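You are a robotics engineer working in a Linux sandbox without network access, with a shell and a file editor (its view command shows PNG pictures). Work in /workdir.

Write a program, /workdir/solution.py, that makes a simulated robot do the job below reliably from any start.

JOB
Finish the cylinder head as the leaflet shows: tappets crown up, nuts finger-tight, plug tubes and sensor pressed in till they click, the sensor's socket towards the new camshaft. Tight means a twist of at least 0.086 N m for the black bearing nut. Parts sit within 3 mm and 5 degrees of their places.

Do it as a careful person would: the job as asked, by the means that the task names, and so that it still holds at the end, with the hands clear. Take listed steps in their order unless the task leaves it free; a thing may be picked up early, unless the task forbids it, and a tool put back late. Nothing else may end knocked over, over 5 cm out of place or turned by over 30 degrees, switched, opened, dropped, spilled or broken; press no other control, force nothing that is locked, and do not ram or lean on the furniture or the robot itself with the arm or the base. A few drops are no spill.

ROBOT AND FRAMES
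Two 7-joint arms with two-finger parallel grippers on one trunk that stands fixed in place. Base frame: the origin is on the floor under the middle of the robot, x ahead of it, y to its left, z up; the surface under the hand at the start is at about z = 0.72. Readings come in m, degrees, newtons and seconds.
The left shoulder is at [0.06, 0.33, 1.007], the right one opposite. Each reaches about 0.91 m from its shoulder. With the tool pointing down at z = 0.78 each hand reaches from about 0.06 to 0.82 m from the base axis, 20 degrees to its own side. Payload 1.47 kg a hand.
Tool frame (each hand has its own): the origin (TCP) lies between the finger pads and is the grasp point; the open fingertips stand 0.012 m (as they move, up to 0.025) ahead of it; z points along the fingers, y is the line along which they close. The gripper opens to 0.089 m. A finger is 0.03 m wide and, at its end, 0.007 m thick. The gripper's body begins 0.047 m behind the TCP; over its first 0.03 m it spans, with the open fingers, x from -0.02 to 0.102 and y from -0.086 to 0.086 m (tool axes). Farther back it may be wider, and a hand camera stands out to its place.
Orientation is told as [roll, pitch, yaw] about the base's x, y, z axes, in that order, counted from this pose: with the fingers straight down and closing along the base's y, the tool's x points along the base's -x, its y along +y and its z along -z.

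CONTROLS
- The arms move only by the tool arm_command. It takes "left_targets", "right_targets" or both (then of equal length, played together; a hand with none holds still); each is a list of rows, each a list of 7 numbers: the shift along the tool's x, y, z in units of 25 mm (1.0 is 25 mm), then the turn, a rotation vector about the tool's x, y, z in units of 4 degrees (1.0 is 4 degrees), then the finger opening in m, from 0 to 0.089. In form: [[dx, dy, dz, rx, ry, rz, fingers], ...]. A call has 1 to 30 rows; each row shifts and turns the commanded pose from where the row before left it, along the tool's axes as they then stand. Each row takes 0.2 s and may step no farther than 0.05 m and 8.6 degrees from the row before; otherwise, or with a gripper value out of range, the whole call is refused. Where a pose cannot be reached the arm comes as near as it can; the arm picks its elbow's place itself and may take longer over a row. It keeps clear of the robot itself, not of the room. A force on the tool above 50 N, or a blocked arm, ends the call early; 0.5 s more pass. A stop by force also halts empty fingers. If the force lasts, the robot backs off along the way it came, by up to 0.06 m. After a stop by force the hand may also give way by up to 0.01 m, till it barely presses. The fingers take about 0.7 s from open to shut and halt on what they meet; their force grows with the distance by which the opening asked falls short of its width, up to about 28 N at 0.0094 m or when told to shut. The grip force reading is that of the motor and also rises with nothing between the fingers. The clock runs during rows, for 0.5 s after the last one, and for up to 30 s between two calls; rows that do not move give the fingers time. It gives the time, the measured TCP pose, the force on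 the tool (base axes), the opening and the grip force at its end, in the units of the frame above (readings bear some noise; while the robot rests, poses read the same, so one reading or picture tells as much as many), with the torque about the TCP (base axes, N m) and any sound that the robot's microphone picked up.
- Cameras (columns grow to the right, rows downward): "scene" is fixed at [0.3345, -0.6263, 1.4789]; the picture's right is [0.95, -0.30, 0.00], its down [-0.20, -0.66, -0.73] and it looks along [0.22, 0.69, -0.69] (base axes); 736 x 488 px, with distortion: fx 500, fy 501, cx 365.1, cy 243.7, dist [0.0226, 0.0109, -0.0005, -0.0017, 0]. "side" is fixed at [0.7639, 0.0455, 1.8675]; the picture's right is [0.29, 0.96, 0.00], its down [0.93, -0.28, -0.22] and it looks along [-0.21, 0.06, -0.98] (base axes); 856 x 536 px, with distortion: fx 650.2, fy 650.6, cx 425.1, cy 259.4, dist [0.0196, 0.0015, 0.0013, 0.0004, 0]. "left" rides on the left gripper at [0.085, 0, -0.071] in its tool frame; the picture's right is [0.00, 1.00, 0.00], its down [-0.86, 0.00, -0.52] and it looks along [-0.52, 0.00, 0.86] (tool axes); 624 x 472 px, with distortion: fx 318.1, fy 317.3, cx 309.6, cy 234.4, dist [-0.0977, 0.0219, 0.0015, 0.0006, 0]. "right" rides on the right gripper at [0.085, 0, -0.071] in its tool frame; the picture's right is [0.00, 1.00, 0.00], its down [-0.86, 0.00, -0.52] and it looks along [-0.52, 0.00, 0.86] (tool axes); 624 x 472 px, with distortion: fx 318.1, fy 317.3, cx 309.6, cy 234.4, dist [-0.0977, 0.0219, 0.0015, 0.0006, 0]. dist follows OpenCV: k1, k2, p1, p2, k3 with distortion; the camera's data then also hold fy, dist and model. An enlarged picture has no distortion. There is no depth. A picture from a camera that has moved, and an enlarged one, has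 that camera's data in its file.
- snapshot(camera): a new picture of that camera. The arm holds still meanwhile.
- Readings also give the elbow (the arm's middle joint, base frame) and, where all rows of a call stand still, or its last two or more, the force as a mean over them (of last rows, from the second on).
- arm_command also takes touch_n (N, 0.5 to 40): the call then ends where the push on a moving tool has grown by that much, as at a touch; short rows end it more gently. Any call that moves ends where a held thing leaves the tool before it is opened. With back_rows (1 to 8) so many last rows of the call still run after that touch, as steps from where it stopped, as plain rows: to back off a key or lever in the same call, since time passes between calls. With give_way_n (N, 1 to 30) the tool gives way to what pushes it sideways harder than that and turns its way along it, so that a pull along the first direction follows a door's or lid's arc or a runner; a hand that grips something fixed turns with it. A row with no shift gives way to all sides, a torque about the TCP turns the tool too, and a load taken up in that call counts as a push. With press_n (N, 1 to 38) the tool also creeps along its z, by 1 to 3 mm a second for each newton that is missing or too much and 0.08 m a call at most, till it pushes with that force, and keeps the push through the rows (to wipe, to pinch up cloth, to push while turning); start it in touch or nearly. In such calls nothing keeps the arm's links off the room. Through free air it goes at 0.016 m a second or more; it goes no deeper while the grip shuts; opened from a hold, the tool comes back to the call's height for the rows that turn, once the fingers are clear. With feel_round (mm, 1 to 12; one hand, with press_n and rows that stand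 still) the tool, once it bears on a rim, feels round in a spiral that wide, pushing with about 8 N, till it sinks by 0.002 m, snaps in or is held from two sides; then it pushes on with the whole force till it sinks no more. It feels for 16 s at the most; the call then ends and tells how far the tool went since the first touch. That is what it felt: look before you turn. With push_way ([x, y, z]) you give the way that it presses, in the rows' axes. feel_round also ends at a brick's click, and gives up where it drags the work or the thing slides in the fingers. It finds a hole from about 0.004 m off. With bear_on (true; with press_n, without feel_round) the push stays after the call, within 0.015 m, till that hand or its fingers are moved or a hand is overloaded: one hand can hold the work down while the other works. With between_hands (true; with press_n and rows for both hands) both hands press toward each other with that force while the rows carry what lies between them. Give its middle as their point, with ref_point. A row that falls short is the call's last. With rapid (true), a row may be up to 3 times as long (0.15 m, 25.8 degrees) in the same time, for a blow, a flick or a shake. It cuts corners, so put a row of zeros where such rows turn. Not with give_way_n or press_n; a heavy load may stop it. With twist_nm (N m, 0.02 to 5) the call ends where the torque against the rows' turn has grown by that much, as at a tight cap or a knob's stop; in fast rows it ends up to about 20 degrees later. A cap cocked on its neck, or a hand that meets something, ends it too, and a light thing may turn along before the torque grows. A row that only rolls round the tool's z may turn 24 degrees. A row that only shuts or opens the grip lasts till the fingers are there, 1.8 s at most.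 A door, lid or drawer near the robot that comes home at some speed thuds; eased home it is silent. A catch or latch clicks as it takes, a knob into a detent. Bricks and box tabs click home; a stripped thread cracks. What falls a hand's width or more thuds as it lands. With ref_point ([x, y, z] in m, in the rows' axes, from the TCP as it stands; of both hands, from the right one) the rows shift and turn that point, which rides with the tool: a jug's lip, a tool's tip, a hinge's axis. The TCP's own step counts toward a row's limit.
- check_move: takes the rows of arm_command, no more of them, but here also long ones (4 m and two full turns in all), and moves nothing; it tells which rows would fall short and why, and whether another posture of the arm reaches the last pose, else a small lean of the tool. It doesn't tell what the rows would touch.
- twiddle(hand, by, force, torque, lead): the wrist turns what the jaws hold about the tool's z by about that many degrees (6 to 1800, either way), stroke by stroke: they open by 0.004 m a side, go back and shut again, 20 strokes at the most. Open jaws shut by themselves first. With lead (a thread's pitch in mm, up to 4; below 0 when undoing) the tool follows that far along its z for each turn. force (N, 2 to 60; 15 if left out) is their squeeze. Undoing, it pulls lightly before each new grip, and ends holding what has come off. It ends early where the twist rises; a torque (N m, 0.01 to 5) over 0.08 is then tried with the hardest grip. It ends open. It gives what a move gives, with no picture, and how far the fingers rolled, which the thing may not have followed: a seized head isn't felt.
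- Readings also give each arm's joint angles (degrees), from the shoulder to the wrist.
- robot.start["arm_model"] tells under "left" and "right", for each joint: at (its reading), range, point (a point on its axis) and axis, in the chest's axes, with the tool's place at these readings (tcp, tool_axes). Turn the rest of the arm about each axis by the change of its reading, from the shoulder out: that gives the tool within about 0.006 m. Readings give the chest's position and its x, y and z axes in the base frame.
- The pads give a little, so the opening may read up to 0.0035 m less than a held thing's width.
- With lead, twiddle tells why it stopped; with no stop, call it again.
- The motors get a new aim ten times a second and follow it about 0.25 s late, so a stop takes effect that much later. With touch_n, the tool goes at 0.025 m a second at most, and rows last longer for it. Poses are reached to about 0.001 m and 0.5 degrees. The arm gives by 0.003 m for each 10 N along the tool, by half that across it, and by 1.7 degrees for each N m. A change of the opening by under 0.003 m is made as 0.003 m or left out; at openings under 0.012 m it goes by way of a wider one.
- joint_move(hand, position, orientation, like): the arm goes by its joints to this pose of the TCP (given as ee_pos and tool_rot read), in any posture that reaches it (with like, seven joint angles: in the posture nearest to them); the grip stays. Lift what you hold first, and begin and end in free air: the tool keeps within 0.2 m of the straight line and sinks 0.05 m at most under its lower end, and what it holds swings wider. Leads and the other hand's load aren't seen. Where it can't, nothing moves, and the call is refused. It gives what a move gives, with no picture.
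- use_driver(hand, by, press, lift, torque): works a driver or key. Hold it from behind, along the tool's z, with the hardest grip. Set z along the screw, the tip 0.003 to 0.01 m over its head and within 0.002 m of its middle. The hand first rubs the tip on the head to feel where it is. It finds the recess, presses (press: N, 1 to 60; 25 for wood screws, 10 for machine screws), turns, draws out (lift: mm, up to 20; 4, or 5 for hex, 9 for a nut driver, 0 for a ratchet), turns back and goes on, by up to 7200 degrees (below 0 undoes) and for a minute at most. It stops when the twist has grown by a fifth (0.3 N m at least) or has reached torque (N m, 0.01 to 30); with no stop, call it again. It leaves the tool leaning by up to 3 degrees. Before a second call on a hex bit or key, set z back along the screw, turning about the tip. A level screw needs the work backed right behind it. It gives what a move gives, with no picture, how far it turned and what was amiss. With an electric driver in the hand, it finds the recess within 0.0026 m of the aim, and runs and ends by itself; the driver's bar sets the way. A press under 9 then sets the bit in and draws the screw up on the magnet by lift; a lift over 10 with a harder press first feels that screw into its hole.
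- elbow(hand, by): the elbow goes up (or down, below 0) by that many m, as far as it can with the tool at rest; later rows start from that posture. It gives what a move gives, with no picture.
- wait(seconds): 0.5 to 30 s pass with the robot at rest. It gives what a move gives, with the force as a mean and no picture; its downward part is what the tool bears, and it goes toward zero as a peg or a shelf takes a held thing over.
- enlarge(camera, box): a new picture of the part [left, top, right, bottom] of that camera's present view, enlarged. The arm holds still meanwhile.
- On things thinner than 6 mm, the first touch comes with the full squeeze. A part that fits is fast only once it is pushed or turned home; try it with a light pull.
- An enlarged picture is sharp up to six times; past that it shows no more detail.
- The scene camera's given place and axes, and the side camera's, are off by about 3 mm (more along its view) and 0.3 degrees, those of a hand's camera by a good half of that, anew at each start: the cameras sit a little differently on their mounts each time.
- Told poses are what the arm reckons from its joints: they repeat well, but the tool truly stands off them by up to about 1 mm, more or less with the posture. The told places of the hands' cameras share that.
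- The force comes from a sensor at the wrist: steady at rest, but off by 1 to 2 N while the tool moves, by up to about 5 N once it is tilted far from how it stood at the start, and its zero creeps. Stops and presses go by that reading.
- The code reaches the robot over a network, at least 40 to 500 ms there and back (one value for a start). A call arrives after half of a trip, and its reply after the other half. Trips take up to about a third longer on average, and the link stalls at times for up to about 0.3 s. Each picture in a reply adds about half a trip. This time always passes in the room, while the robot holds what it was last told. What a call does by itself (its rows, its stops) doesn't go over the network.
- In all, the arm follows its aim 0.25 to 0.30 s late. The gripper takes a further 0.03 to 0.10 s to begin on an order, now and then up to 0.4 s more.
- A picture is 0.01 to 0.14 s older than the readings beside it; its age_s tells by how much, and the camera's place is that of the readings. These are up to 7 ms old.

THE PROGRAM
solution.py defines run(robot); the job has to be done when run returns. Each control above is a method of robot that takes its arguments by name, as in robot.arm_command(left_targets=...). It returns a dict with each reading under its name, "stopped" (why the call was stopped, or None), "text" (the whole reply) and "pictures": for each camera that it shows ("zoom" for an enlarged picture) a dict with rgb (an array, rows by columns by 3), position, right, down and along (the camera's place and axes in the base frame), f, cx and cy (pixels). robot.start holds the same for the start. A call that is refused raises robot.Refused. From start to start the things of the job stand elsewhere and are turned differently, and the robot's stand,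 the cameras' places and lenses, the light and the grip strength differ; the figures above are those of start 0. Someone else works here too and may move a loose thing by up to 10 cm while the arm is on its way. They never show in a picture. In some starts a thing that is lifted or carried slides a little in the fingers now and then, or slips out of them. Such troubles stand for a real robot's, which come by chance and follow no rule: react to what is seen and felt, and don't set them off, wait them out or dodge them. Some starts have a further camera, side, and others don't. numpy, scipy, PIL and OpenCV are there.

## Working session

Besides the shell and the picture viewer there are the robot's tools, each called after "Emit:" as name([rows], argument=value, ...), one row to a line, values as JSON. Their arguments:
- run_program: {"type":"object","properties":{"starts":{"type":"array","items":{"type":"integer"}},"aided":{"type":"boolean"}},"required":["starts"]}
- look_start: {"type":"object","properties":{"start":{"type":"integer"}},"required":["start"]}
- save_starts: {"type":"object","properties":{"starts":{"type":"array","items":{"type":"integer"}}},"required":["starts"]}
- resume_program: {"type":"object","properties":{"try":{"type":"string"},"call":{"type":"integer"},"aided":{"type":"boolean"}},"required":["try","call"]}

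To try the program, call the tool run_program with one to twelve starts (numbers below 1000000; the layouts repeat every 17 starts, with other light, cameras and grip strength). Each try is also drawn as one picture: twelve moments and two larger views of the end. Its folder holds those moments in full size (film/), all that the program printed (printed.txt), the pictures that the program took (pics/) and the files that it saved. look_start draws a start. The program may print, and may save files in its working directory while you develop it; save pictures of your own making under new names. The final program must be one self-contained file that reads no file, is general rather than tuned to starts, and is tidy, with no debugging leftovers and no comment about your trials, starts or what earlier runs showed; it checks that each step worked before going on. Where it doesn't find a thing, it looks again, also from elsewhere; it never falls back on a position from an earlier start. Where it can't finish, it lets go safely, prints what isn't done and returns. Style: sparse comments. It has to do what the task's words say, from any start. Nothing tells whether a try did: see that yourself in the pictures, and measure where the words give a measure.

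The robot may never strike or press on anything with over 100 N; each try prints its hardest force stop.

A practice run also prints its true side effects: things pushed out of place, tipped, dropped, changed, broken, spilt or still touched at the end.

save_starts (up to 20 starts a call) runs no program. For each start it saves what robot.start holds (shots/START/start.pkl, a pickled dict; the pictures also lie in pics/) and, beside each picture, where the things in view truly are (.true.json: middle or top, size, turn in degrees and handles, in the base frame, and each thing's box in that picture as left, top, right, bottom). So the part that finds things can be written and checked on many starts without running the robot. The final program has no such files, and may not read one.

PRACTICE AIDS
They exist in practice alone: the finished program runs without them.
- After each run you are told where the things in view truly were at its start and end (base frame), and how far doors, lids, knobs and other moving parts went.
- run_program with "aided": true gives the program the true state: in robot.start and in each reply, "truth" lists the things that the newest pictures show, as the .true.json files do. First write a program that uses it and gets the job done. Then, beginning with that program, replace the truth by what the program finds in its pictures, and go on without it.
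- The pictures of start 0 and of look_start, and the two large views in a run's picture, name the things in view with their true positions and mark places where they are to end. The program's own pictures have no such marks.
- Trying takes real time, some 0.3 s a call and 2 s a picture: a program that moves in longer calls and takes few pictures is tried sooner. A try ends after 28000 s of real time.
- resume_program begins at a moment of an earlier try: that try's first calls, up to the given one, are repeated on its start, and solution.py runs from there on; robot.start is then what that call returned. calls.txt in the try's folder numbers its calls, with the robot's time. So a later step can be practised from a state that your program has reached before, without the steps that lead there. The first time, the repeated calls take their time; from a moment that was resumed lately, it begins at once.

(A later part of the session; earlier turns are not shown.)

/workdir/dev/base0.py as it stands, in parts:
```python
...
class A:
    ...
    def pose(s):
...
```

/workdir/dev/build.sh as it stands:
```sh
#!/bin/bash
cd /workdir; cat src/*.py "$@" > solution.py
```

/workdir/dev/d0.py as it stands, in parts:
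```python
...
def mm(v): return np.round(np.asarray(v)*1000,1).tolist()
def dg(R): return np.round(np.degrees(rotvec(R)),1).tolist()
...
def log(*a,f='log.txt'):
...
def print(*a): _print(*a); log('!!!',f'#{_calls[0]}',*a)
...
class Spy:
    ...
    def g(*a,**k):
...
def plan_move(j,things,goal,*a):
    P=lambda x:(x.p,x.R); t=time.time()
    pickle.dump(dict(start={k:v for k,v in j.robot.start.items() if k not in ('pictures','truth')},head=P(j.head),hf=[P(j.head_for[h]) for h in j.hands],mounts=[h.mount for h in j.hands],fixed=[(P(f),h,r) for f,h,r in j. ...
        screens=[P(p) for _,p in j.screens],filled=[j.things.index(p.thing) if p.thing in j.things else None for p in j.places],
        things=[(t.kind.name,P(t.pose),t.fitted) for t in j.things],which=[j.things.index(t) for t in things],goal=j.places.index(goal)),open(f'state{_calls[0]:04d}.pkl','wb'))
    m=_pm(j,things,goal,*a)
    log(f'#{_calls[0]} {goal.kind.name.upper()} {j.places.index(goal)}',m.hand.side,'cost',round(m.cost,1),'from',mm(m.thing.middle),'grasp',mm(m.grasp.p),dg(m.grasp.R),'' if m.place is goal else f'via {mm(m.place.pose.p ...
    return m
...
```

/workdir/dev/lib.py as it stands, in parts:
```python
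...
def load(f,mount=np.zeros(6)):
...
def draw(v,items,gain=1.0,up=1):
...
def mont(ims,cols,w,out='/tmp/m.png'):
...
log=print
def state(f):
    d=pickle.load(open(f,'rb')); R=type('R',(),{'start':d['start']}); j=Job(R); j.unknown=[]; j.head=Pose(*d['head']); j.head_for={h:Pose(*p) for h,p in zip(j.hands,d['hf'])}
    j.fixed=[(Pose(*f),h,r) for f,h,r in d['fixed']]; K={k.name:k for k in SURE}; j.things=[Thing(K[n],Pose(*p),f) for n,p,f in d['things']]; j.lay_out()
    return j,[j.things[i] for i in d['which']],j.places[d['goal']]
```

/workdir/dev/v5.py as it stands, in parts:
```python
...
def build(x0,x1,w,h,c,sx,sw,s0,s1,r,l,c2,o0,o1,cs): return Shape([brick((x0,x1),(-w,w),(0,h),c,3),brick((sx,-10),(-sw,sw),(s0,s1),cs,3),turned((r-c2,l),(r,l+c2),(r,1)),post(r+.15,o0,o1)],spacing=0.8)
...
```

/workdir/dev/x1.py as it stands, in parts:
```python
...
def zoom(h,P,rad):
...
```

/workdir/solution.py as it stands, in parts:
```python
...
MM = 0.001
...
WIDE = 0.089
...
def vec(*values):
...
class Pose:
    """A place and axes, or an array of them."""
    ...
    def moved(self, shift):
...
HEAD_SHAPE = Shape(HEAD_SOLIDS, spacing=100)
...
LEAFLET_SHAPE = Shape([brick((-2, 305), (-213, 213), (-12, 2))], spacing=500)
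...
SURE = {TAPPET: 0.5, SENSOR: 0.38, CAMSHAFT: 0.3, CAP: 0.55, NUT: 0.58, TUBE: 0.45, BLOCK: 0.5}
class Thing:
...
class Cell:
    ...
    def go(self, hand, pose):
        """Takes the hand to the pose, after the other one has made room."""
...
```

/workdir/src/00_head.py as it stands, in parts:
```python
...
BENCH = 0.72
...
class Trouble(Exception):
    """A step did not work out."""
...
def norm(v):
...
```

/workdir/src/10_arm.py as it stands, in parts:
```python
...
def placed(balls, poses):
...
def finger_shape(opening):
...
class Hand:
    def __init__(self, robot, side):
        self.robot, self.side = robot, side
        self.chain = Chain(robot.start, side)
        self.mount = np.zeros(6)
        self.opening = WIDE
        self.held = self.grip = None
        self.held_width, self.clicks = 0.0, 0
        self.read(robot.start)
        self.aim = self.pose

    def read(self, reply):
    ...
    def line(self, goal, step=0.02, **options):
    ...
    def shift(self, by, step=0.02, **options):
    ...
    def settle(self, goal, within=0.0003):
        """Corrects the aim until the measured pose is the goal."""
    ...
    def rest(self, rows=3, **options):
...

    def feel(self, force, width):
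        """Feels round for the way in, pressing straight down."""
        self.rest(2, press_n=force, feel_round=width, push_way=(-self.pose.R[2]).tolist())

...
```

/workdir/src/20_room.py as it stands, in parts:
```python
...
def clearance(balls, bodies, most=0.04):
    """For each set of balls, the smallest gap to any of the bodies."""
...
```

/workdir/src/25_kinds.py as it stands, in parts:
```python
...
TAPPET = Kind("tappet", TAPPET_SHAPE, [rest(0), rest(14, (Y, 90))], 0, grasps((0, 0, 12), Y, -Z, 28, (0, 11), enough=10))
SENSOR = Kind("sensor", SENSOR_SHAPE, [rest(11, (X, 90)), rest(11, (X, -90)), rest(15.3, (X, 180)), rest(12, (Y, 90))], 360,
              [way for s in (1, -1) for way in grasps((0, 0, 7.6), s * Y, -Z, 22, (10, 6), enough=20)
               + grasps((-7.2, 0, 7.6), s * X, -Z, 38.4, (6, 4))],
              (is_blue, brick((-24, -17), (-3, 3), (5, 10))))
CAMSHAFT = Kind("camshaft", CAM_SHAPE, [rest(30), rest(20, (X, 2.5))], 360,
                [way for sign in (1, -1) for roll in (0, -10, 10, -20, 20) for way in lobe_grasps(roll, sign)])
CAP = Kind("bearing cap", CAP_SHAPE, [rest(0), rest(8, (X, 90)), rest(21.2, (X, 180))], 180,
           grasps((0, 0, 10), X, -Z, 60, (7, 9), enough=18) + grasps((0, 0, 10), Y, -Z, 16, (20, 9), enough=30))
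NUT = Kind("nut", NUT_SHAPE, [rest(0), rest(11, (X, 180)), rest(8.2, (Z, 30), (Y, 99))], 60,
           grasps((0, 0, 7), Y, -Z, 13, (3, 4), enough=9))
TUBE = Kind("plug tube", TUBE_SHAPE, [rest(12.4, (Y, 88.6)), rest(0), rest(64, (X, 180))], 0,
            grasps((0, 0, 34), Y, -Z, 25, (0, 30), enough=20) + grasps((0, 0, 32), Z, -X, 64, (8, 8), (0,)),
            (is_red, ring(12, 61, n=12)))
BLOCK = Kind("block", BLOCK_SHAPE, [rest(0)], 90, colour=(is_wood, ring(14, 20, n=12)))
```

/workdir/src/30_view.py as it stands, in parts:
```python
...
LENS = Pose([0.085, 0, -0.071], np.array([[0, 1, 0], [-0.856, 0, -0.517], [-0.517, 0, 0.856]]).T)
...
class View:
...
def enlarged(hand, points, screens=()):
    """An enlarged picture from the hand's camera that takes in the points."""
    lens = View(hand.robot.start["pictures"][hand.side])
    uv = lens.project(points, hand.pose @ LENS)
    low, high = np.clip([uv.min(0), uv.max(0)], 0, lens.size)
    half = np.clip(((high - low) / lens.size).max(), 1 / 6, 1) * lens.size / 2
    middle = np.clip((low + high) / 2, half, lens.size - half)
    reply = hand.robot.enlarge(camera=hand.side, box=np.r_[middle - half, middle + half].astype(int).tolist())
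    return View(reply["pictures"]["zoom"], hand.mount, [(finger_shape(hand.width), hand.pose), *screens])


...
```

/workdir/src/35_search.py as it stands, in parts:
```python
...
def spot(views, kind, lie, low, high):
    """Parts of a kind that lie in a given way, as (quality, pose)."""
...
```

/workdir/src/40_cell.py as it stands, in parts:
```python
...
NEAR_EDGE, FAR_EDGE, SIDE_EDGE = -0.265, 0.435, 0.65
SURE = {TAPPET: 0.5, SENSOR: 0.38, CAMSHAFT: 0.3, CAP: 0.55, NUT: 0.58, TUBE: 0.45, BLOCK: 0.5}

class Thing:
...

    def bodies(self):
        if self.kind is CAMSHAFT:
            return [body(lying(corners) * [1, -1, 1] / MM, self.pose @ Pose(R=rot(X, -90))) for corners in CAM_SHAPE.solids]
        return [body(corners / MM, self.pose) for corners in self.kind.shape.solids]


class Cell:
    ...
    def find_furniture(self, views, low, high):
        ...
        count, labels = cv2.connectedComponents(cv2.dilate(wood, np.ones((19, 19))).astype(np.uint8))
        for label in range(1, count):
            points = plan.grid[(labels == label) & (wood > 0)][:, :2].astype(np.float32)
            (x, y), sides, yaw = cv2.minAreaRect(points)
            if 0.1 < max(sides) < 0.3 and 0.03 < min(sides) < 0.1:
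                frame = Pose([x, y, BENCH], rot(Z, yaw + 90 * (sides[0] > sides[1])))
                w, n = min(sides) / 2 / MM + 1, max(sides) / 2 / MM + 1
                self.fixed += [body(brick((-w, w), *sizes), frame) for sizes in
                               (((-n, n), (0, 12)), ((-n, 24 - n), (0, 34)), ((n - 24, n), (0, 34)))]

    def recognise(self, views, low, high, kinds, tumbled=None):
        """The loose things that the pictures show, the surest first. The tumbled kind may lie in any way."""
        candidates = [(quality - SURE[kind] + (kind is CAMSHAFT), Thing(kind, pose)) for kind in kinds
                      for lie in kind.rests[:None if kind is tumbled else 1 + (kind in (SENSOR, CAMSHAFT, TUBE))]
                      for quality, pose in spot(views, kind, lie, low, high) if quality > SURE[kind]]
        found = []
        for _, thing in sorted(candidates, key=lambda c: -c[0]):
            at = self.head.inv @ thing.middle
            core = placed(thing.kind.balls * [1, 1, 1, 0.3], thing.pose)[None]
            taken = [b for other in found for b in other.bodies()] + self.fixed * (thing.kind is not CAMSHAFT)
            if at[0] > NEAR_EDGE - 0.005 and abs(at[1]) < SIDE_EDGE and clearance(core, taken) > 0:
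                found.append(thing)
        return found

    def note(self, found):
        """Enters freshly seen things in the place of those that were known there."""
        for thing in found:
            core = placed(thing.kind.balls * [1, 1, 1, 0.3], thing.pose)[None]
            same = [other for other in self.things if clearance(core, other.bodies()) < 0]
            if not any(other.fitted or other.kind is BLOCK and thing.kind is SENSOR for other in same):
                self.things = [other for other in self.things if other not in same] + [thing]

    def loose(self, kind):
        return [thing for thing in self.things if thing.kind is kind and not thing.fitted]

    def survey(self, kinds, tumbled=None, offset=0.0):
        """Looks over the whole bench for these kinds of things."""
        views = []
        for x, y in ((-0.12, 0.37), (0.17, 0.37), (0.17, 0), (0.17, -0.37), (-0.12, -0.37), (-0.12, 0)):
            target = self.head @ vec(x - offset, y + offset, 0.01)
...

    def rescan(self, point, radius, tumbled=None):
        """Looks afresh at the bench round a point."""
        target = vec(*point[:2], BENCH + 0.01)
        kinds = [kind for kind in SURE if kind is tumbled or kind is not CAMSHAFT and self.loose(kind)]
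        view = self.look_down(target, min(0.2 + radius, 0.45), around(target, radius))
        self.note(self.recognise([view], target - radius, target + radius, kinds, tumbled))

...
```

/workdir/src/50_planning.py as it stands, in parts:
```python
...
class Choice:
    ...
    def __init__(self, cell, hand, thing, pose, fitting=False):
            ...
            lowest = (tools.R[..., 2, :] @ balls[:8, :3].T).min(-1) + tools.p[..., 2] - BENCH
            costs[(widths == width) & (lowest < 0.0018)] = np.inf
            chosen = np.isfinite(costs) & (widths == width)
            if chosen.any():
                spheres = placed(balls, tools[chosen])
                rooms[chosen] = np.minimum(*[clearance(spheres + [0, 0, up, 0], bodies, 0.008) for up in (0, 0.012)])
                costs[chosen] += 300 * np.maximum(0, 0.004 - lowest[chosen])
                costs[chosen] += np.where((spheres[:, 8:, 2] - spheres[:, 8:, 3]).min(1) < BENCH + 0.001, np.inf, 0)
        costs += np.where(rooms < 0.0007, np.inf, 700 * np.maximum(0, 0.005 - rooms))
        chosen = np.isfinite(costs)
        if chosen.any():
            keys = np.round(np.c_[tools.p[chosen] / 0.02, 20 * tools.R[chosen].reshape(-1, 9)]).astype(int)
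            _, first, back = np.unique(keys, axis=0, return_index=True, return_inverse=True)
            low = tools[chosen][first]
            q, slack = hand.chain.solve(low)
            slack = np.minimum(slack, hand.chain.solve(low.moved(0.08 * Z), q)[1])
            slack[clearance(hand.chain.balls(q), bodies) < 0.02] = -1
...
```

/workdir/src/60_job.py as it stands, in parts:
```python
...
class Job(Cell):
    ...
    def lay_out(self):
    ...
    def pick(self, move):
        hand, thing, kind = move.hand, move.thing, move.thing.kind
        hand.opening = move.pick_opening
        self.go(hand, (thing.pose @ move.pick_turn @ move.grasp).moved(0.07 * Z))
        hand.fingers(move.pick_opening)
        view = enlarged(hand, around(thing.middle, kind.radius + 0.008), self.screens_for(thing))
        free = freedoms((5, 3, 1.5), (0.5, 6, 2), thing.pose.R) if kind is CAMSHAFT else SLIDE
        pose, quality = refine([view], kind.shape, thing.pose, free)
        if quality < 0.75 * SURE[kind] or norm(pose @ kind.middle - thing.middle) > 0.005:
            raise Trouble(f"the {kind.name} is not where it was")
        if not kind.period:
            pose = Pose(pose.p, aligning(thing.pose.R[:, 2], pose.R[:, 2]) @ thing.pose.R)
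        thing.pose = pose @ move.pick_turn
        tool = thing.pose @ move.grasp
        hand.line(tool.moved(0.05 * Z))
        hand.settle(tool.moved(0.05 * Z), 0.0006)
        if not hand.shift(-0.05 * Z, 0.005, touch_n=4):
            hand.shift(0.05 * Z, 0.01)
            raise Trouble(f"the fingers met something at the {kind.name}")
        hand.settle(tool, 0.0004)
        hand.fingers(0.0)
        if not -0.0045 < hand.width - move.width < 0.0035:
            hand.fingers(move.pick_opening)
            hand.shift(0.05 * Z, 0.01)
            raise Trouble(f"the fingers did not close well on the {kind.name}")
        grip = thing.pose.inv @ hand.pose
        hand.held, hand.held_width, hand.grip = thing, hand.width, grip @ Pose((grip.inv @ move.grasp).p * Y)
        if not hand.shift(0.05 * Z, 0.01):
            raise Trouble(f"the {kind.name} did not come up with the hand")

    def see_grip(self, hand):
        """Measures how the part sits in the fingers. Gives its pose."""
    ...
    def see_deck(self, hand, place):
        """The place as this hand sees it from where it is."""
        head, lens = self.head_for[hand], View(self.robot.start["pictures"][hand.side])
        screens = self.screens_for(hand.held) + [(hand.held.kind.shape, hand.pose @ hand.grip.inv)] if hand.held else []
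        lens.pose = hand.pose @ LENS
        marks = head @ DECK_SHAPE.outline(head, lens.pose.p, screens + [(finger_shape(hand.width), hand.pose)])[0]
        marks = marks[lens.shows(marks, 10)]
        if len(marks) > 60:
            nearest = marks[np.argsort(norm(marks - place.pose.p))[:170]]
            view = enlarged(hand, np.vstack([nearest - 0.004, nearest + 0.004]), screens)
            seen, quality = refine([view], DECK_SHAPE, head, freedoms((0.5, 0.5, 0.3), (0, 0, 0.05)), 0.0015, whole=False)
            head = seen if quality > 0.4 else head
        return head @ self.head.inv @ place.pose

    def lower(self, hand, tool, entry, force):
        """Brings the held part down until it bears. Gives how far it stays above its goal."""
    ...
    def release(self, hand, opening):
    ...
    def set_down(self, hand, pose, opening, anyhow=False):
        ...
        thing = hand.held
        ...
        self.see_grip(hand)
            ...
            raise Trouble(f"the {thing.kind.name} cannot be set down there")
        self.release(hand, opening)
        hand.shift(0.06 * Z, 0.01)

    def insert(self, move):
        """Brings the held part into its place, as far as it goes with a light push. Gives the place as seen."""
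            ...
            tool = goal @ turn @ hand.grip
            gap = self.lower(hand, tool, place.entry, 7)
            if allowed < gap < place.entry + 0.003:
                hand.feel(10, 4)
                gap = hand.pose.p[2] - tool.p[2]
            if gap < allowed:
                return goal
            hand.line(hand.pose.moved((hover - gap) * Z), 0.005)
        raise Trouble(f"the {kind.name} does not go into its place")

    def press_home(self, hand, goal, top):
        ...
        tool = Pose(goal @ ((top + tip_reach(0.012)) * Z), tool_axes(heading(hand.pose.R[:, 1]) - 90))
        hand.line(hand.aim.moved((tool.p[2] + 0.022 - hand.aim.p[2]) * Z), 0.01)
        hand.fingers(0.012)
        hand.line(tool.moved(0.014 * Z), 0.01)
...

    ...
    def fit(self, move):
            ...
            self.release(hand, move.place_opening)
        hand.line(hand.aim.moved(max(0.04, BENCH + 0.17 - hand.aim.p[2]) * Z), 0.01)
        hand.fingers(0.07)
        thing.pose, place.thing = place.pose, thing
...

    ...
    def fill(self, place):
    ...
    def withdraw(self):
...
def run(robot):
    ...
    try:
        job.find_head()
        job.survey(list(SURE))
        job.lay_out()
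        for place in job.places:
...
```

View /workdir/runs/018_start22/film.png

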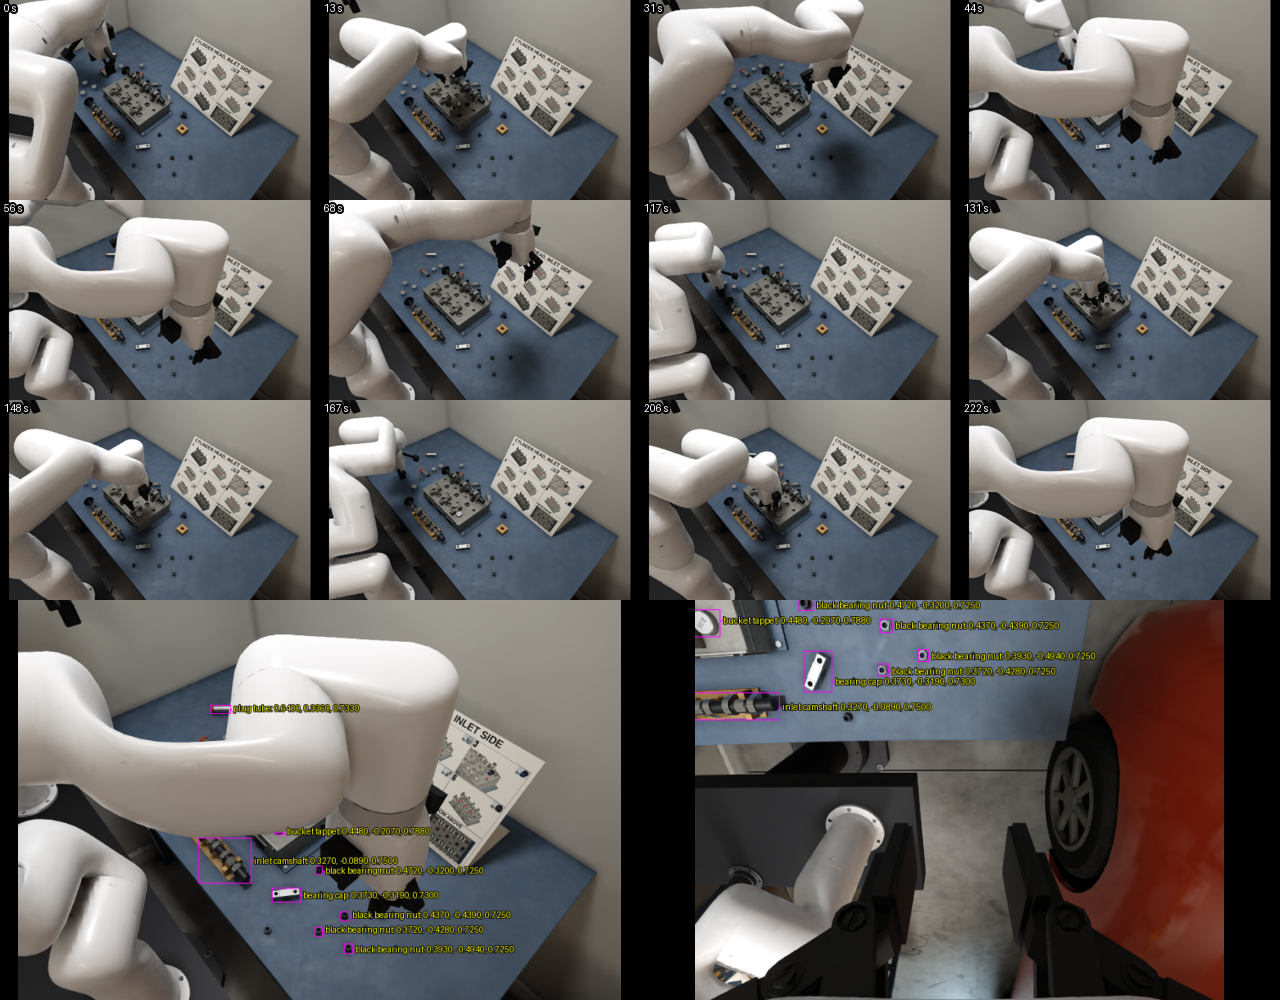

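```bash
cd /workdir; python3 - <<'E'
s=open('src/10_arm.py').read()
s=s.replace("""        self.mount = np.zeros(6)
""","""        self.mount, self.lens = np.zeros(6), View(robot.start["pictures"][side])
""")
open('src/10_arm.py','w').write(s)
s=open('src/30_view.py').read()
s=s.replace("""    lens = View(hand.robot.start["pictures"][hand.side])
""","""    lens = hand.lens
""")
open('src/30_view.py','w').write(s)
s=open('src/60_job.py').read()
s=s.replace('View(self.robot.start["pictures"][hand.side])','hand.lens')
open('src/60_job.py','w').write(s)
s=open('dev/lib.py').read()
s=s[:s.index('def state(f)')]+open('/dev/stdin').read() if False else s[:s.index('def state(f)')]
s+='''def blob(f):
    import os
    d=pickle.load(open(f,'rb')); d['start']['pictures']={}
    for side in ('left','right'):
        j=json.load(open(os.path.dirname(f)+f'/pics/000_{side}.json')) if 'lens' not in d else d['lens'][side]
        d['start']['pictures'][side]=j
    return d
exec(open('/workdir/dev/restore.py').read())
def state(f):
    d=blob(f); return restore(type('R',(),{'start':{}}),d)
'''
open('dev/lib.py','w').write(s)
s=open('dev/d0.py').read()
s=s.replace("mounts=[h.mount","lens={h.side:{k:v for k,v in j.robot.start['pictures'][h.side].items() if k!='rgb'} for h in j.hands},mounts=[h.mount")
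open('dev/d0.py','w').write(s)
E
cat > dev/restore.py <<'E'
def restore(R,d):
    now={k:v for k,v in R.start.items() if k not in ('pictures','arm_model')}
    R.start={**d['start'],**now}
    for p in R.start['pictures'].values(): p['rgb']=np.zeros((472,624,3),np.uint8)
    j=Job(R); j.unknown=[]; j.head=Pose(*d['head']); j.head_for={h:Pose(*p) for h,p in zip(j.hands,d['hf'])}
    for h,m in zip(j.hands,d['mounts']): h.mount=m; h.opening=min(WIDE,h.width)
    j.screens=[(s,Pose(*p)) for s,p in zip((HEAD_SHAPE,LEAFLET_SHAPE),d['screens'])]
    j.fixed=[(Pose(*f),h,r) for f,h,r in d['fixed']]; K={k.name:k for k in SURE}; j.things=[Thing(K[n],Pose(*p),f) for n,p,f in d['things']]; j.lay_out()
    for p,i in zip(j.places,d['filled']): p.thing=None if i is None else j.things[i]
    return j,[j.things[i] for i in d['which']],j.places[d['goal']]
E
cat > dev/res.py <<'E'
# res.py state.pkl [experiment.py]  -> solution.py that resumes from that state (experiment defines exp(j,things,goal))
import sys,os,base64,subprocess
sys.path.insert(0,'/workdir/dev'); from lib import *
d=blob(os.path.abspath(sys.argv[1])); n=int(sys.argv[1][-8:-4])
t=open('/workdir/dev/restore.py').read()+f'''
import base64
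def exp(j,things,goal):
    for p in j.places:
        if not p.thing: j.fill(p)
    j.withdraw()
'''+(open(sys.argv[2]).read() if len(sys.argv)>2 else '')+f'''
def run(robot):
    _calls[0]={n}
    try: exp(*restore(Spy(robot),pickle.loads(base64.b64decode({base64.b64encode(pickle.dumps(d))!r}))))
    except Exception: log(traceback.format_exc()[-900:])
    log('END',_calls[0],f'T{{time.time()-_t0:.0f}}')
'''
open('/tmp/tail.py','w').write(t); subprocess.run(['/workdir/dev/build.sh','dev/d0.py','/tmp/tail.py'])
E
cat > dev/e1.py <<'E'
def exp(j,things,goal):
    m=plan_move(j,things,goal); j.pick(m); h=m.hand
    j.go(h,(goal.pose@m.place_turn@h.grip).moved(0.05*Z))
    for name,act in (('touch14',lambda:h.shift(-0.022*Z,0.002,touch_n=14)),('give2',lambda:h.shift(-0.02*Z,0.002,touch_n=14,give_way_n=2)),
                     ('press8',lambda:(h.shift(-0.022*Z,0.002,touch_n=4),h.rest(12,press_n=8))),('feel1.5',lambda:(h.shift(-0.022*Z,0.002,touch_n=4),h.feel(8,1.5)))):
        j.see_grip(h); g=j.see_deck(h,goal); tool=g@m.place_turn@h.grip
        for off in ((0,0),(.8,0),(-.8,0),(0,.8),(0,-.8)):
            a=tool.moved(vec(*off,16.6)*MM); h.line(a,0.004); h.settle(a,0.0002); p0=h.pose
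            try: act()
            except Exception as e: log(str(e)[:200]); break
            log(name,off,mm(p0.p-tool.p),'->',mm(h.pose.p-tool.p),dg(h.pose.R@tool.R.T),h.force.tolist(),bool(h.stopped))
            h.aim=h.pose; h.shift((a.p[2]-h.pose.p[2]+0.003)*Z,0.002,touch_n=15)
        h.line(tool.moved(0.05*Z),0.005)
E
python3 dev/res.py runs/018_start22/state0047.pkl dev/e1.py; sed -n 47,49p runs/018_start22/calls.txt
```

```text
47 78.8 s enlarge
48 111.3 s joint_move
49 112.8 s arm_command
```

Emit:
resume_program(try="018_start22", call=47)

```text
start 22: the program ran to its end; ended at 412 s after 174 calls; force stops 0; side effects: ch tappet3 is still touched; picture: runs/019_start22/film.png
truly, at the start (base frame, m): bucket tappet middle [0.617, 0.19, 0.732], turned -87.0 degrees; bucket tappet middle [0.383, 0.204, 0.732], turned 64.0 degrees; bucket tappet middle [0.569, 0.195, 0.732], turned -92.0 degrees; bucket tappet middle [0.337, 0.145, 0.732], turned 7.0 degrees; bucket tappet middle [0.716, 0.111, 0.732], turned 175.0 degrees; bucket tappet middle [0.405, 0.144, 0.732], turned 104.0 degrees; inlet camshaft middle [0.327, -0.089, 0.75], turned -90.0 degrees; bearing cap middle [0.672, -0.066, 0.73], turned 53.0 degrees; bearing cap middle [0.658, -0.19, 0.73], turned -35.0 degrees; bearing cap middle [0.373, -0.319, 0.73], turned 55.0 degrees; black bearing nut middle [0.437, -0.439, 0.725], turned 137.0 degrees; black bearing nut middle [0.393, -0.494, 0.725], turned -169.0 degrees; plug tube middle [0.64, 0.336, 0.733], turned -39.0 degrees; black bearing nut middle [0.472, -0.32, 0.725], turned 75.0 degrees; black bearing nut middle [0.372, -0.428, 0.725], turned 41.0 degrees; plug tube middle [0.639, 0.038, 0.733],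 turned -154.0 degrees
truly, at the end (base frame, m): bucket tappet middle [0.617, 0.19, 0.732], turned -87.0 degrees; bucket tappet middle [0.383, 0.204, 0.732], turned 64.0 degrees; bucket tappet middle [0.569, 0.195, 0.732], turned -92.0 degrees; bucket tappet middle [0.444, -0.207, 0.833], turned 125.0 degrees; bucket tappet middle [0.716, 0.111, 0.732], turned 175.0 degrees; bucket tappet middle [0.405, 0.144, 0.732], turned 104.0 degrees; inlet camshaft middle [0.327, -0.089, 0.75], turned -90.0 degrees; bearing cap middle [0.672, -0.066, 0.73], turned 53.0 degrees; bearing cap middle [0.658, -0.19, 0.73], turned -35.0 degrees; bearing cap middle [0.373, -0.319, 0.73], turned 55.0 degrees; black bearing nut middle [0.437, -0.439, 0.725], turned 137.0 degrees; black bearing nut middle [0.393, -0.494, 0.725], turned -169.0 degrees; plug tube middle [0.64, 0.336, 0.733], turned -39.0 degrees; black bearing nut middle [0.472, -0.32, 0.725], turned 75.0 degrees; black bearing nut middle [0.372, -0.428, 0.725], turned 41.0 degrees; plug tube middle [0.639, 0.038, 0.733], turned -154.0 degrees
```

```bash
cd /workdir; R=$(ls -d runs/*|tail -1); grep -v '^     #' $R/log.txt | cut -c1-200
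```

```text
left [1.3, -2.2, 0.0] [-0.02  0.   -0.06] [514.4, -100.8, 719.3]
right [-1.0, 1.6, 3.2] [ 0.07 -0.01 -0.03] [515.3, -101.0, 720.1]
#47 TAPPET 0 right cost 5.0 from [336.4, 145.4, 732.0] grasp [4.0, 0.0, 39.0] [0.0, 180.0, 0.0]  plan 5s T26
  #51 pick q=0.74 [-0.1, 0.3, 0.0] [0.0, 0.0, -2.7]
  #60 grip q=0.73 q0=0.73 max=0.73 tool: [0.7, -0.0, -0.2] [-0.0, 0.6, -0.0] w27.6
  #61 see_deck q=0.64 [0.0, -0.0, -0.0] [0.0, 0.0, -0.0]
touch14 (0, 0) [0.4, 0.1, 16.7] -> [-0.0, -0.3, 0.3] [0.1, -0.1, -0.2] [-0.4, -0.2, 1.3] True
touch14 (0.8, 0) [1.0, 0.1, 16.4] -> [-0.1, -0.4, 0.4] [0.0, 0.0, -0.2] [-0.4, 0.1, 0.5] True
touch14 (-0.8, 0) [-0.4, 0.1, 17.0] -> [-0.4, -0.3, 0.6] [0.0, -0.1, -0.1] [-0.4, -0.3, 0.6] True
touch14 (0, 0.8) [0.1, 0.7, 16.5] -> [0.2, 0.3, 12.5] [0.2, -0.2, 0.1] [-0.7, -0.7, 0.4] True
touch14 (0, -0.8) [-0.8, -0.6, 16.2] -> [-0.5, -0.6, 0.5] [-0.1, -0.0, -0.0] [0.0, 0.6, 0.8] True
  #99 grip q=0.73 q0=0.73 max=0.74 tool: [0.2, 0.4, 0.5] [0.0, 0.2, 0.0] w27.6
  #100 see_deck q=0.64 [0.0, 0.1, -0.3] [0.0, 0.0, -0.0]
give2 (0, 0) [-0.6, -0.6, 16.3] -> [0.2, -0.3, 0.1] [0.2, 0.0, 0.1] [-4.2, -1.7, 9.4] False
give2 (0.8, 0) [0.8, -0.2, 16.3] -> [0.6, -0.2, 11.0] [0.0, 0.2, 0.1] [-0.4, 0.4, -0.6] True
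give2 (-0.8, 0) [-1.1, 0.3, 16.2] -> [-0.1, -0.4, -0.1] [0.0, 0.0, 0.1] [-3.1, -1.5, 7.3] False
give2 (0, 0.8) [-0.5, 0.5, 16.5] -> [0.1, 0.0, 11.6] [0.2, 0.1, 0.1] [0.0, -1.0, 0.0] True
give2 (0, -0.8) [0.2, -0.7, 16.4] -> [0.0, -0.8, 0.2] [0.2, 0.0, 0.1] [-1.5, 1.0, 6.7] False
  #139 grip q=0.74 q0=0.74 max=0.75 tool: [-0.2, 0.3, -0.7] [-0.0, 0.2, 0.0] w27.6
  #140 see_deck q=0.64 [0.3, -0.0, -0.2] [0.0, 0.0, -0.0]
press8 (0, 0) [0.1, -0.1, 16.7] -> [0.5, -0.6, 0.9] [0.6, 0.0, 0.1] [-2.9, -0.1, 8.1] False
press8 (0.8, 0) [0.9, 0.0, 16.8] -> [0.3, -0.3, 7.6] [-0.2, -0.2, 0.1] [-0.3, 0.2, -0.6] False
press8 (-0.8, 0) [-0.4, -0.4, 16.8] -> [0.2, -0.5, 0.7] [0.2, -0.1, 0.1] [-1.2, -3.0, 7.0] False
press8 (0, 0.8) [-0.0, 0.8, 16.5] -> [-0.1, 0.0, 9.9] [-0.2, -0.0, -0.2] [2.0, -3.8, 0.0] False
press8 (0, -0.8) [-0.1, -1.1, 16.2] -> [-0.1, -0.7, 0.9] [0.2, -0.1, -0.0] [-3.0, -1.1, 6.9] False
  #179 grip q=0.73 q0=0.73 max=0.75 tool: [0.4, 0.2, -0.4] [0.0, -0.1, -0.0] w27.6
  #180 see_deck q=0.63 [0.3, 0.2, -0.0] [0.0, 0.0, -0.0]
feel1.5 (0, 0) [-0.4, -0.1, 17.2] -> [0.5, -0.2, 1.0] [0.2, -0.2, 1.4] [1.6, -0.7, 8.1] False
feel1.5 (0.8, 0) [1.7, 0.4, 16.4] -> [0.1, -0.9, 0.8] [1.1, 0.0, 0.6] [0.9, 0.8, 0.3] True
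feel1.5 (-0.8, 0) [-0.4, -0.0, 16.9] -> [0.1, -0.2, 1.0] [0.1, -0.1, 0.3] [-2.3, -1.2, 10.7] False
feel1.5 (0, 0.8) [-0.0, 0.9, 16.8] -> [0.1, -1.1, 0.8] [1.2, 0.1, 0.3] [0.7, 1.0, 0.5] True
feel1.5 (0, -0.8) [0.1, -0.7, 16.4] -> [-0.0, -0.7, 1.1] [0.2, -0.4, -0.9] [3.2, -0.4, 8.2] False
END 221 T171
```

```bash
cd /workdir; rm -f /tmp/m.png; cat >> dev/lib.py <<'E'
def loadv(j,f,width=WIDE):
    v=load(f); tool=v.told@LENS.inv
    best=min(j.hands,key=lambda h:norm(h.chain.shoulder-v.told.p)); v=load(f,best.mount); v.screens=[(finger_shape(width),tool)]+j.screens; return v
E
cat > dev/v7.py <<'E'
from lib import *
R=sys.argv[1]; j,_,_=state(sorted(glob.glob(R+'/state*.pkl'))[0]); n=int(sorted(glob.glob(R+'/state*.pkl'))[0][-8:-4])
fs=[f for f in sorted(glob.glob(R+'/pics/*zoom.png')) if int(f[-12:-9])<=n][-6:]
vs=[loadv(j,f) for f in fs]
low, high = j.head.p + [NEAR_EDGE - 0.015, -0.6, 0], j.head.p + [0.36, 0.6, 0]
for k in [k for k in SURE if k.name[-3:] in sys.argv[2]]:
    print(k.name,[(round(q,2),np.round(p.p[:2]*1000).astype(int).tolist()) for q,p in sorted(spot(vs,k,k.rests[0],low,high),key=lambda x:-x[0])[:9]])
mont([draw(v,[(t.kind.shape,t.pose) for t in j.things],1.6) for v in vs],3,560)
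E
cd dev; python3 v7.py /workdir/runs/018_start22 cap,nut,ube
```

```text
bearing cap [(0.61, [672, -59]), (0.6, [662, -186]), (0.36, [644, 336]), (0.34, [313, -55]), (0.34, [322, -14]), (0.3, [328, -29]), (0.3, [326, -35]), (0.3, [647, 54]), (0.29, [337, -14])]
nut [(0.43, [517, 239]), (0.42, [507, 239]), (0.42, [335, -13]), (0.38, [661, 57]), (0.33, [295, -13]), (0.32, [664, 42]), (0.32, [335, -40]), (0.31, [662, -49]), (0.31, [571, 190])]
plug tube [(0.68, [515, 177]), (0.68, [516, 177]), (0.68, [515, 177]), (0.5, [608, 30]), (0.42, [665, 319]), (0.38, [610, 26]), (0.37, [632, 97]), (0.36, [612, 24]), (0.36, [631, 97])]
```

View /tmp/m.png

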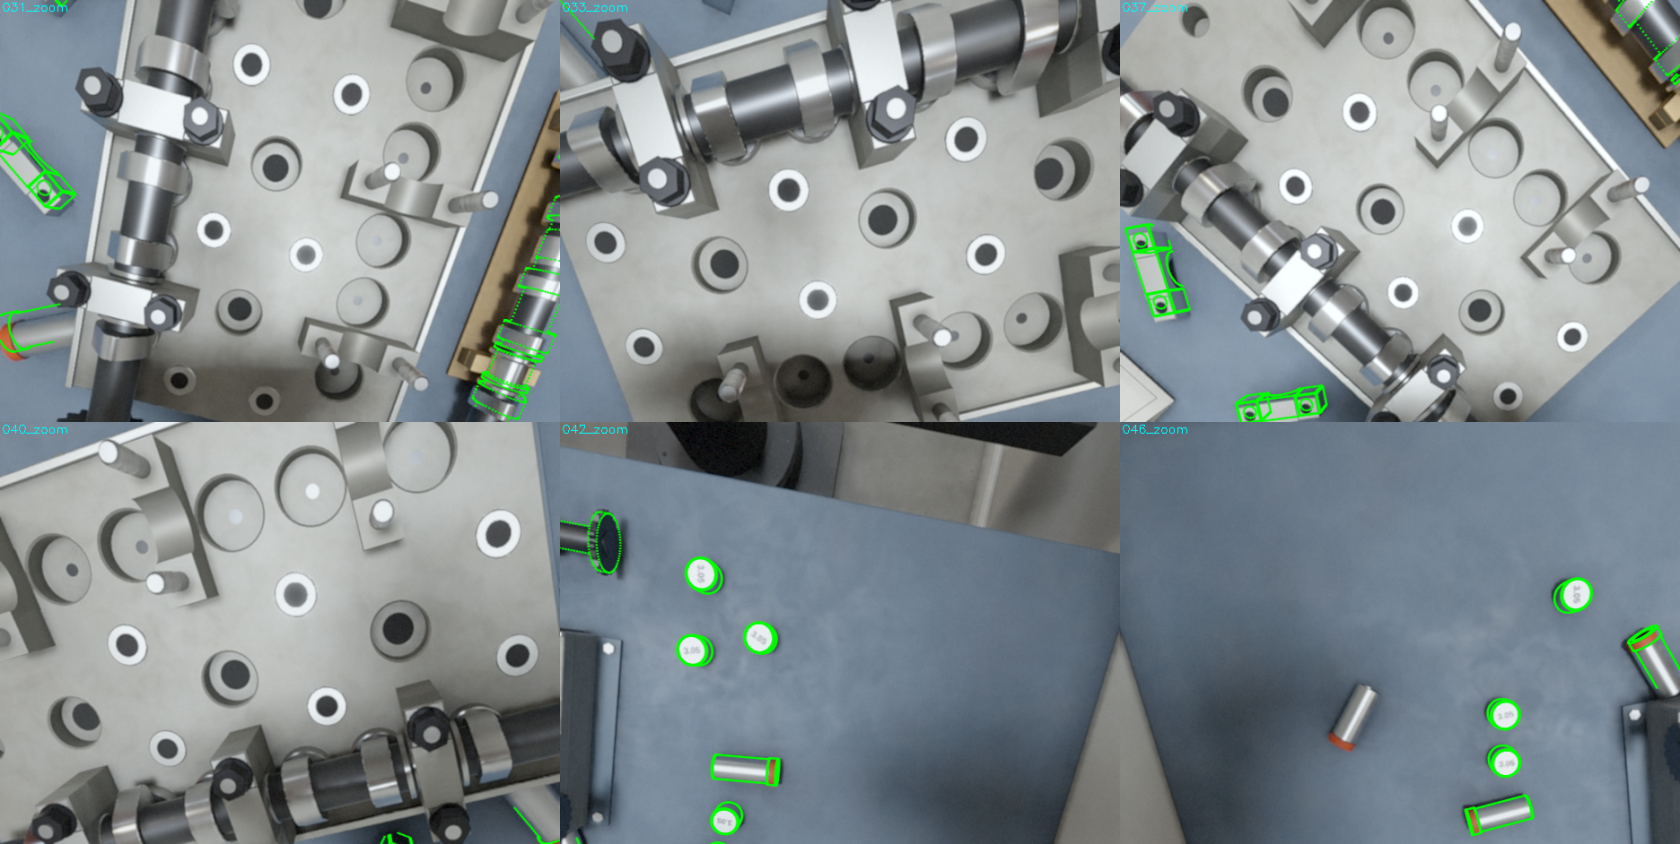

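```bash
cd /workdir; rm -f /tmp/m.png; cat >> dev/lib.py <<'E'
def pics(R):
    calls=[int(l.split()[0]) for l in open(R+'/calls.txt') if 'enlarge' in l]
    fs=sorted(glob.glob(R+'/pics/*zoom.png'),key=lambda f:int(f.split('/')[-1].split('_')[0]))
    return dict(zip(calls[-len(fs):],fs))
E
sed -i 's|^fs=.*|fs=[f for c,f in pics(R).items() if c<=n][-6:]|; s|spot(vs,k,k.rests\[0\],low,high)|spot(vs,k,k.rests[0],low,high)|' dev/v7.py; cd dev; python3 v7.py /workdir/runs/018_start22 cap,nut,ube
```

```text
bearing cap [(0.6, [672, -65]), (0.57, [659, -189]), (0.52, [373, -319]), (0.37, [344, -186]), (0.37, [330, -210]), (0.36, [318, -170]), (0.35, [318, 34]), (0.35, [318, 24]), (0.35, [318, -184])]
nut [(0.67, [496, -490]), (0.63, [295, -355]), (0.62, [372, -427]), (0.62, [472, -319]), (0.56, [437, -439]), (0.5, [575, -366]), (0.46, [344, -186]), (0.46, [322, -76]), (0.43, [645, -210])]
plug tube [(0.68, [515, 177]), (0.68, [516, 177]), (0.68, [515, 177]), (0.59, [609, 26]), (0.57, [611, 23]), (0.42, [665, 319]), (0.41, [605, 36]), (0.33, [659, 312]), (0.3, [504, 296])]
```

View /tmp/m.png

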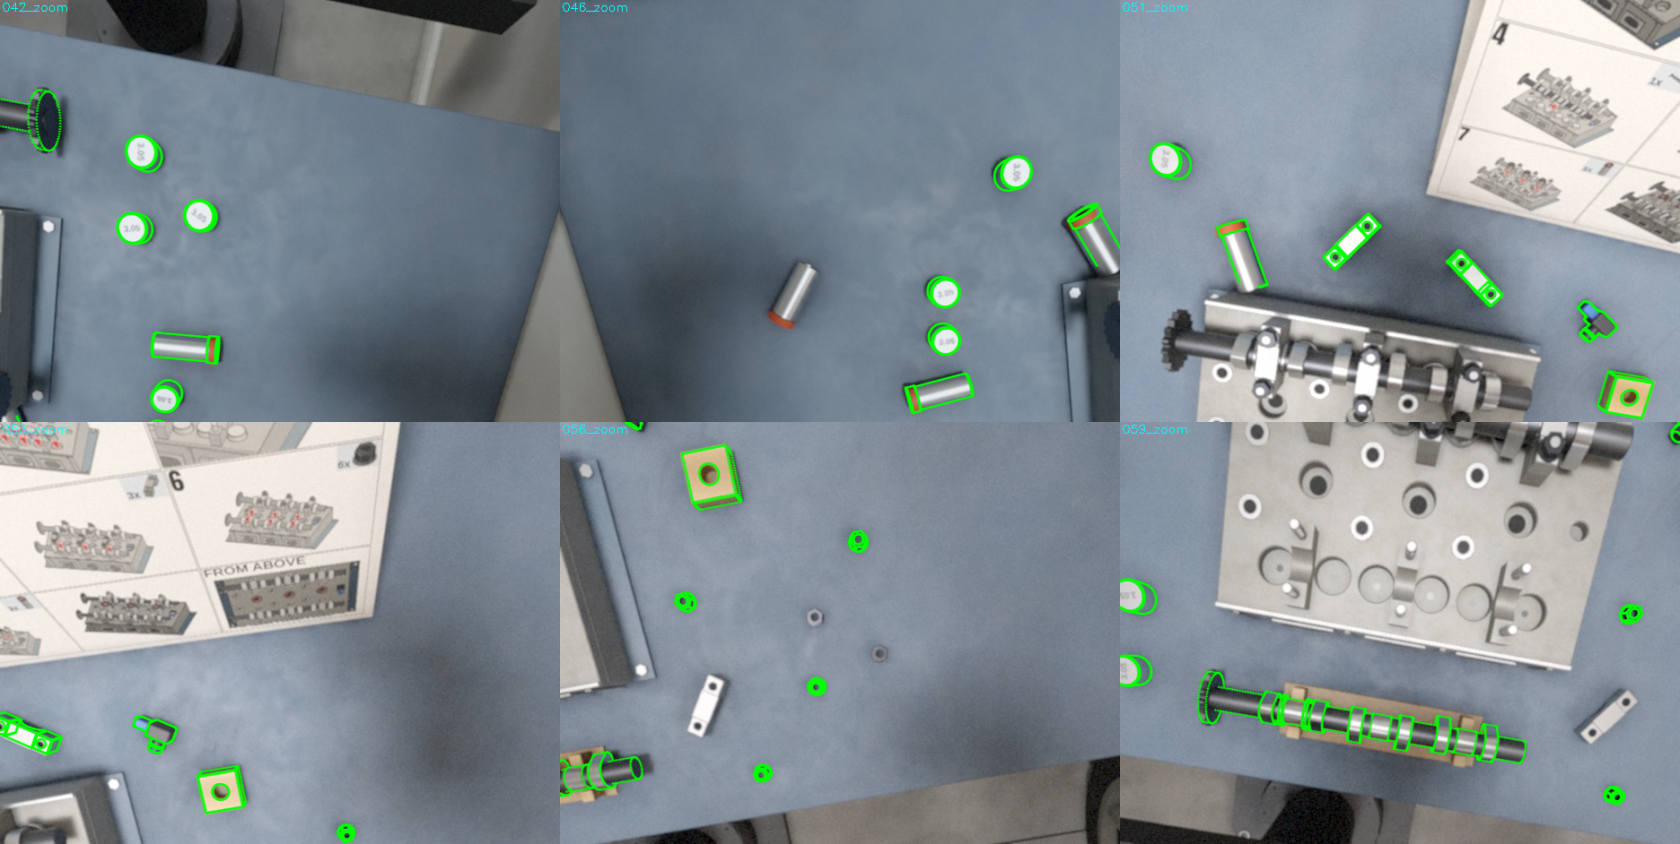

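```bash
cd /workdir; python3 - <<'E'
s=open('src/40_cell.py').read()
s=s.replace("SURE = {TAPPET: 0.5, SENSOR: 0.38, CAMSHAFT: 0.3, CAP: 0.55, NUT: 0.58, TUBE: 0.45, BLOCK: 0.5}",
"""COUNT = {CAMSHAFT: 1, SENSOR: 1, BLOCK: 1, TUBE: 3, TAPPET: 6, CAP: 3, NUT: 6}
SURE = {CAMSHAFT: 0.28, SENSOR: 0.33, BLOCK: 0.42, TUBE: 0.33, TAPPET: 0.45, CAP: 0.42, NUT: 0.4}""")
a=s.index('    def recognise('); b=s.index('    def loose(')
s=s[:a]+'''    def recognise(self, views, low, high, kinds, tumbled=None):
        """The loose things that the pictures show, kind by kind. The tumbled kind may lie in any way."""
        found = []
        for view in views:
            view.screens += [(t.kind.shape, t.pose) for t in self.things if t.fitted or t.kind not in (*kinds, BLOCK)]
        for kind in kinds:
            lies = kind.rests[:None if kind is tumbled else 1 + (kind in (SENSOR, CAMSHAFT, TUBE))]
            lies = lies + [rest(20)] * (kind is SENSOR is tumbled)
            fits = [fit for lie in lies for fit in spot(views, kind, lie, low, high) if fit[0] > SURE[kind]]
            for _, pose in sorted(fits, key=lambda fit: -fit[0]):
                thing = Thing(kind, pose)
                at = self.head.inv @ thing.middle
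                taken = [b for other in found for b in other.bodies()] + self.fixed * (kind is not CAMSHAFT)
                if (at[0] > NEAR_EDGE - 0.005 and abs(at[1]) < SIDE_EDGE and not thing.overlaps(taken)
                        and sum(other.kind is kind for other in found) < COUNT[kind]):
                    found.append(thing)
                    for view in views:
                        view.screens.append((kind.shape, pose))
        return found

    def note(self, found):
        """Enters freshly seen things in the place of those that were known there."""
        for thing in found:
            same = [other for other in self.things
                    if {thing.kind, other.kind} != {SENSOR, BLOCK} and thing.overlaps(other.bodies())]
            if not any(other.fitted for other in same):
                self.things = [other for other in self.things if other not in same] + [thing]

'''+s[b:]
s=s.replace('''    def bodies(self):
''','''    def overlaps(self, bodies):
        return clearance(placed(self.kind.balls * [1, 1, 1, 0.3], self.pose)[None], bodies)[0] < 0

    def bodies(self):
''')
s=s.replace('''    def rescan(''','''    def take_stock(self):
        for offset in (0.0, 0.06, -0.05):
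            missing = [kind for kind in COUNT if len(self.loose(kind)) < COUNT[kind]]
            if missing:
                self.survey(missing, offset=offset)

    def rescan(''')
s=s.replace('''                           (((-n, n), (0, 12)), ((-n, 24 - n), (0, 34)), ((n - 24, n), (0, 34)))]
''','''                           (((-n, n), (0, 12)), ((-n, 24 - n), (0, 34)), ((n - 24, n), (0, 34)))]
''')
open('src/40_cell.py','w').write(s)

s=open('src/10_arm.py').read()
s=s.replace('''    def feel(self''','''    def lift(self, height):
        """Draws straight up, giving way to whatever the fingers rub on."""
        top = self.pose.p[2] + height
        if not (self.shift(0.024 * Z, 0.003, give_way_n=4) and self.shift((top - self.aim.p[2]) * Z, 0.008)):
            raise Trouble(f"the {self.side} hand did not come free")

    def feel(self''')
open('src/10_arm.py','w').write(s)

s=open('src/50_planning.py').read()
s=s.replace("700 * np.maximum(0, 0.005 - rooms)","(0.008 - rooms) ** 2 / 0.0035 ** 2")
open('src/50_planning.py','w').write(s)

s=open('src/60_job.py').read()
s=s.replace("""            gap = self.lower(hand, tool, place.entry, 7)
            if allowed < gap < place.entry + 0.003:
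                hand.feel(10, 4)
                gap = hand.pose.p[2] - tool.p[2]
            if gap < allowed:
                return goal
            hand.line(hand.pose.moved((hover - gap) * Z), 0.005)
""","""            gap = self.lower(hand, tool, place.entry, 12)
            for width in (1.5, 4):
                if allowed < gap < place.entry + 0.003:
                    hand.feel(10, width)
                    gap = hand.pose.p[2] - tool.p[2]
            if gap < allowed:
                return goal
            hand.lift(max(0.025, hover - gap))
""")
s=s.replace("""        hand.line(hand.aim.moved(max(0.04, BENCH + 0.17 - hand.aim.p[2]) * Z), 0.01)
""","""        hand.lift(max(0.04, BENCH + 0.17 - hand.aim.p[2]))
""")
s=s.replace("""        hand.line(hand.aim.moved((tool.p[2] + 0.022 - hand.aim.p[2]) * Z), 0.01)
""","""        hand.lift(max(0.025, tool.p[2] + 0.022 - hand.aim.p[2]))
""")
s=s.replace("""        self.release(hand, opening)
        hand.shift(0.06 * Z, 0.01)
""","""        self.release(hand, opening)
        hand.lift(0.06)
""")
s=s.replace("        job.survey(list(SURE))\n","        job.take_stock()\n").replace("quality < 0.75 * SURE[kind]","quality < 0.9 * SURE[kind]")
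open('src/60_job.py','w').write(s)
E
cat > dev/v7.py <<'E'
from lib import *
R=sys.argv[1]; j,_,_=state(sorted(glob.glob(R+'/state*.pkl'))[0]); n=int(sorted(glob.glob(R+'/state*.pkl'))[0][-8:-4])
k=int(sys.argv[2]) if len(sys.argv)>2 else 0
fs=[f for c,f in pics(R).items() if c<=n][::-1][6*k:6*k+6][::-1]
vs=[loadv(j,f) for f in fs]
low, high = j.head.p + [NEAR_EDGE - 0.015, -0.6, 0], j.head.p + [0.36, 0.6, 0]
import lib
def sp(views,k,lie,*a):
    r=spot(views,k,lie,*a); print(k.name,' '.join(f'{q:.2f}@{p.p[0]*1000:.0f},{p.p[1]*1000:.0f}' for q,p in sorted(r,key=lambda x:-x[0])[:COUNT[k]+3])); return r
lib.spot=sp; j.things=[]; t=time.time(); F=j.recognise(vs,low,high,list(COUNT)); print(len(F),time.time()-t)
for v in vs: v.screens=v.screens[:3]
mont([draw(v,[(t.kind.shape,t.pose) for t in F],1.6) for v in vs],3,560)
E
cd dev; python3 v7.py /workdir/runs/018_start22; cd ..; dev/build.sh dev/d0.py
```

```text
camshaft 0.50@327,-101 0.23@327,-89 0.21@329,-183 0.19@328,-137
camshaft 0.24@319,-102 0.18@325,-57 0.18@325,-39 0.18@340,-101
sensor 0.37@643,-326 0.31@630,-304 0.29@627,-307 0.29@646,-315
sensor 0.61@631,-320 0.61@631,-320 0.34@638,-301 0.32@644,-306
block 0.59@568,-371 0.42@333,-191 0.42@332,-178 0.41@332,-178
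plug tube 0.68@515,177 0.68@516,177 0.68@515,177 0.59@609,26 0.57@611,23 0.42@665,319
plug tube 0.17@660,28
tappet 0.75@568,197 0.70@336,145 0.70@616,191 0.70@715,113 0.69@382,205 0.64@405,145 0.45@405,157 0.41@334,157 0.40@324,-234
bearing cap 0.60@672,-65 0.57@659,-189 0.52@373,-319 0.45@344,-170 0.41@668,-176 0.38@343,-157
nut 0.67@496,-490 0.63@295,-355 0.62@372,-427 0.62@472,-319 0.60@344,67 0.56@437,-439 0.51@393,-495 0.51@517,239 0.50@304,68
21 33.44960927963257
```

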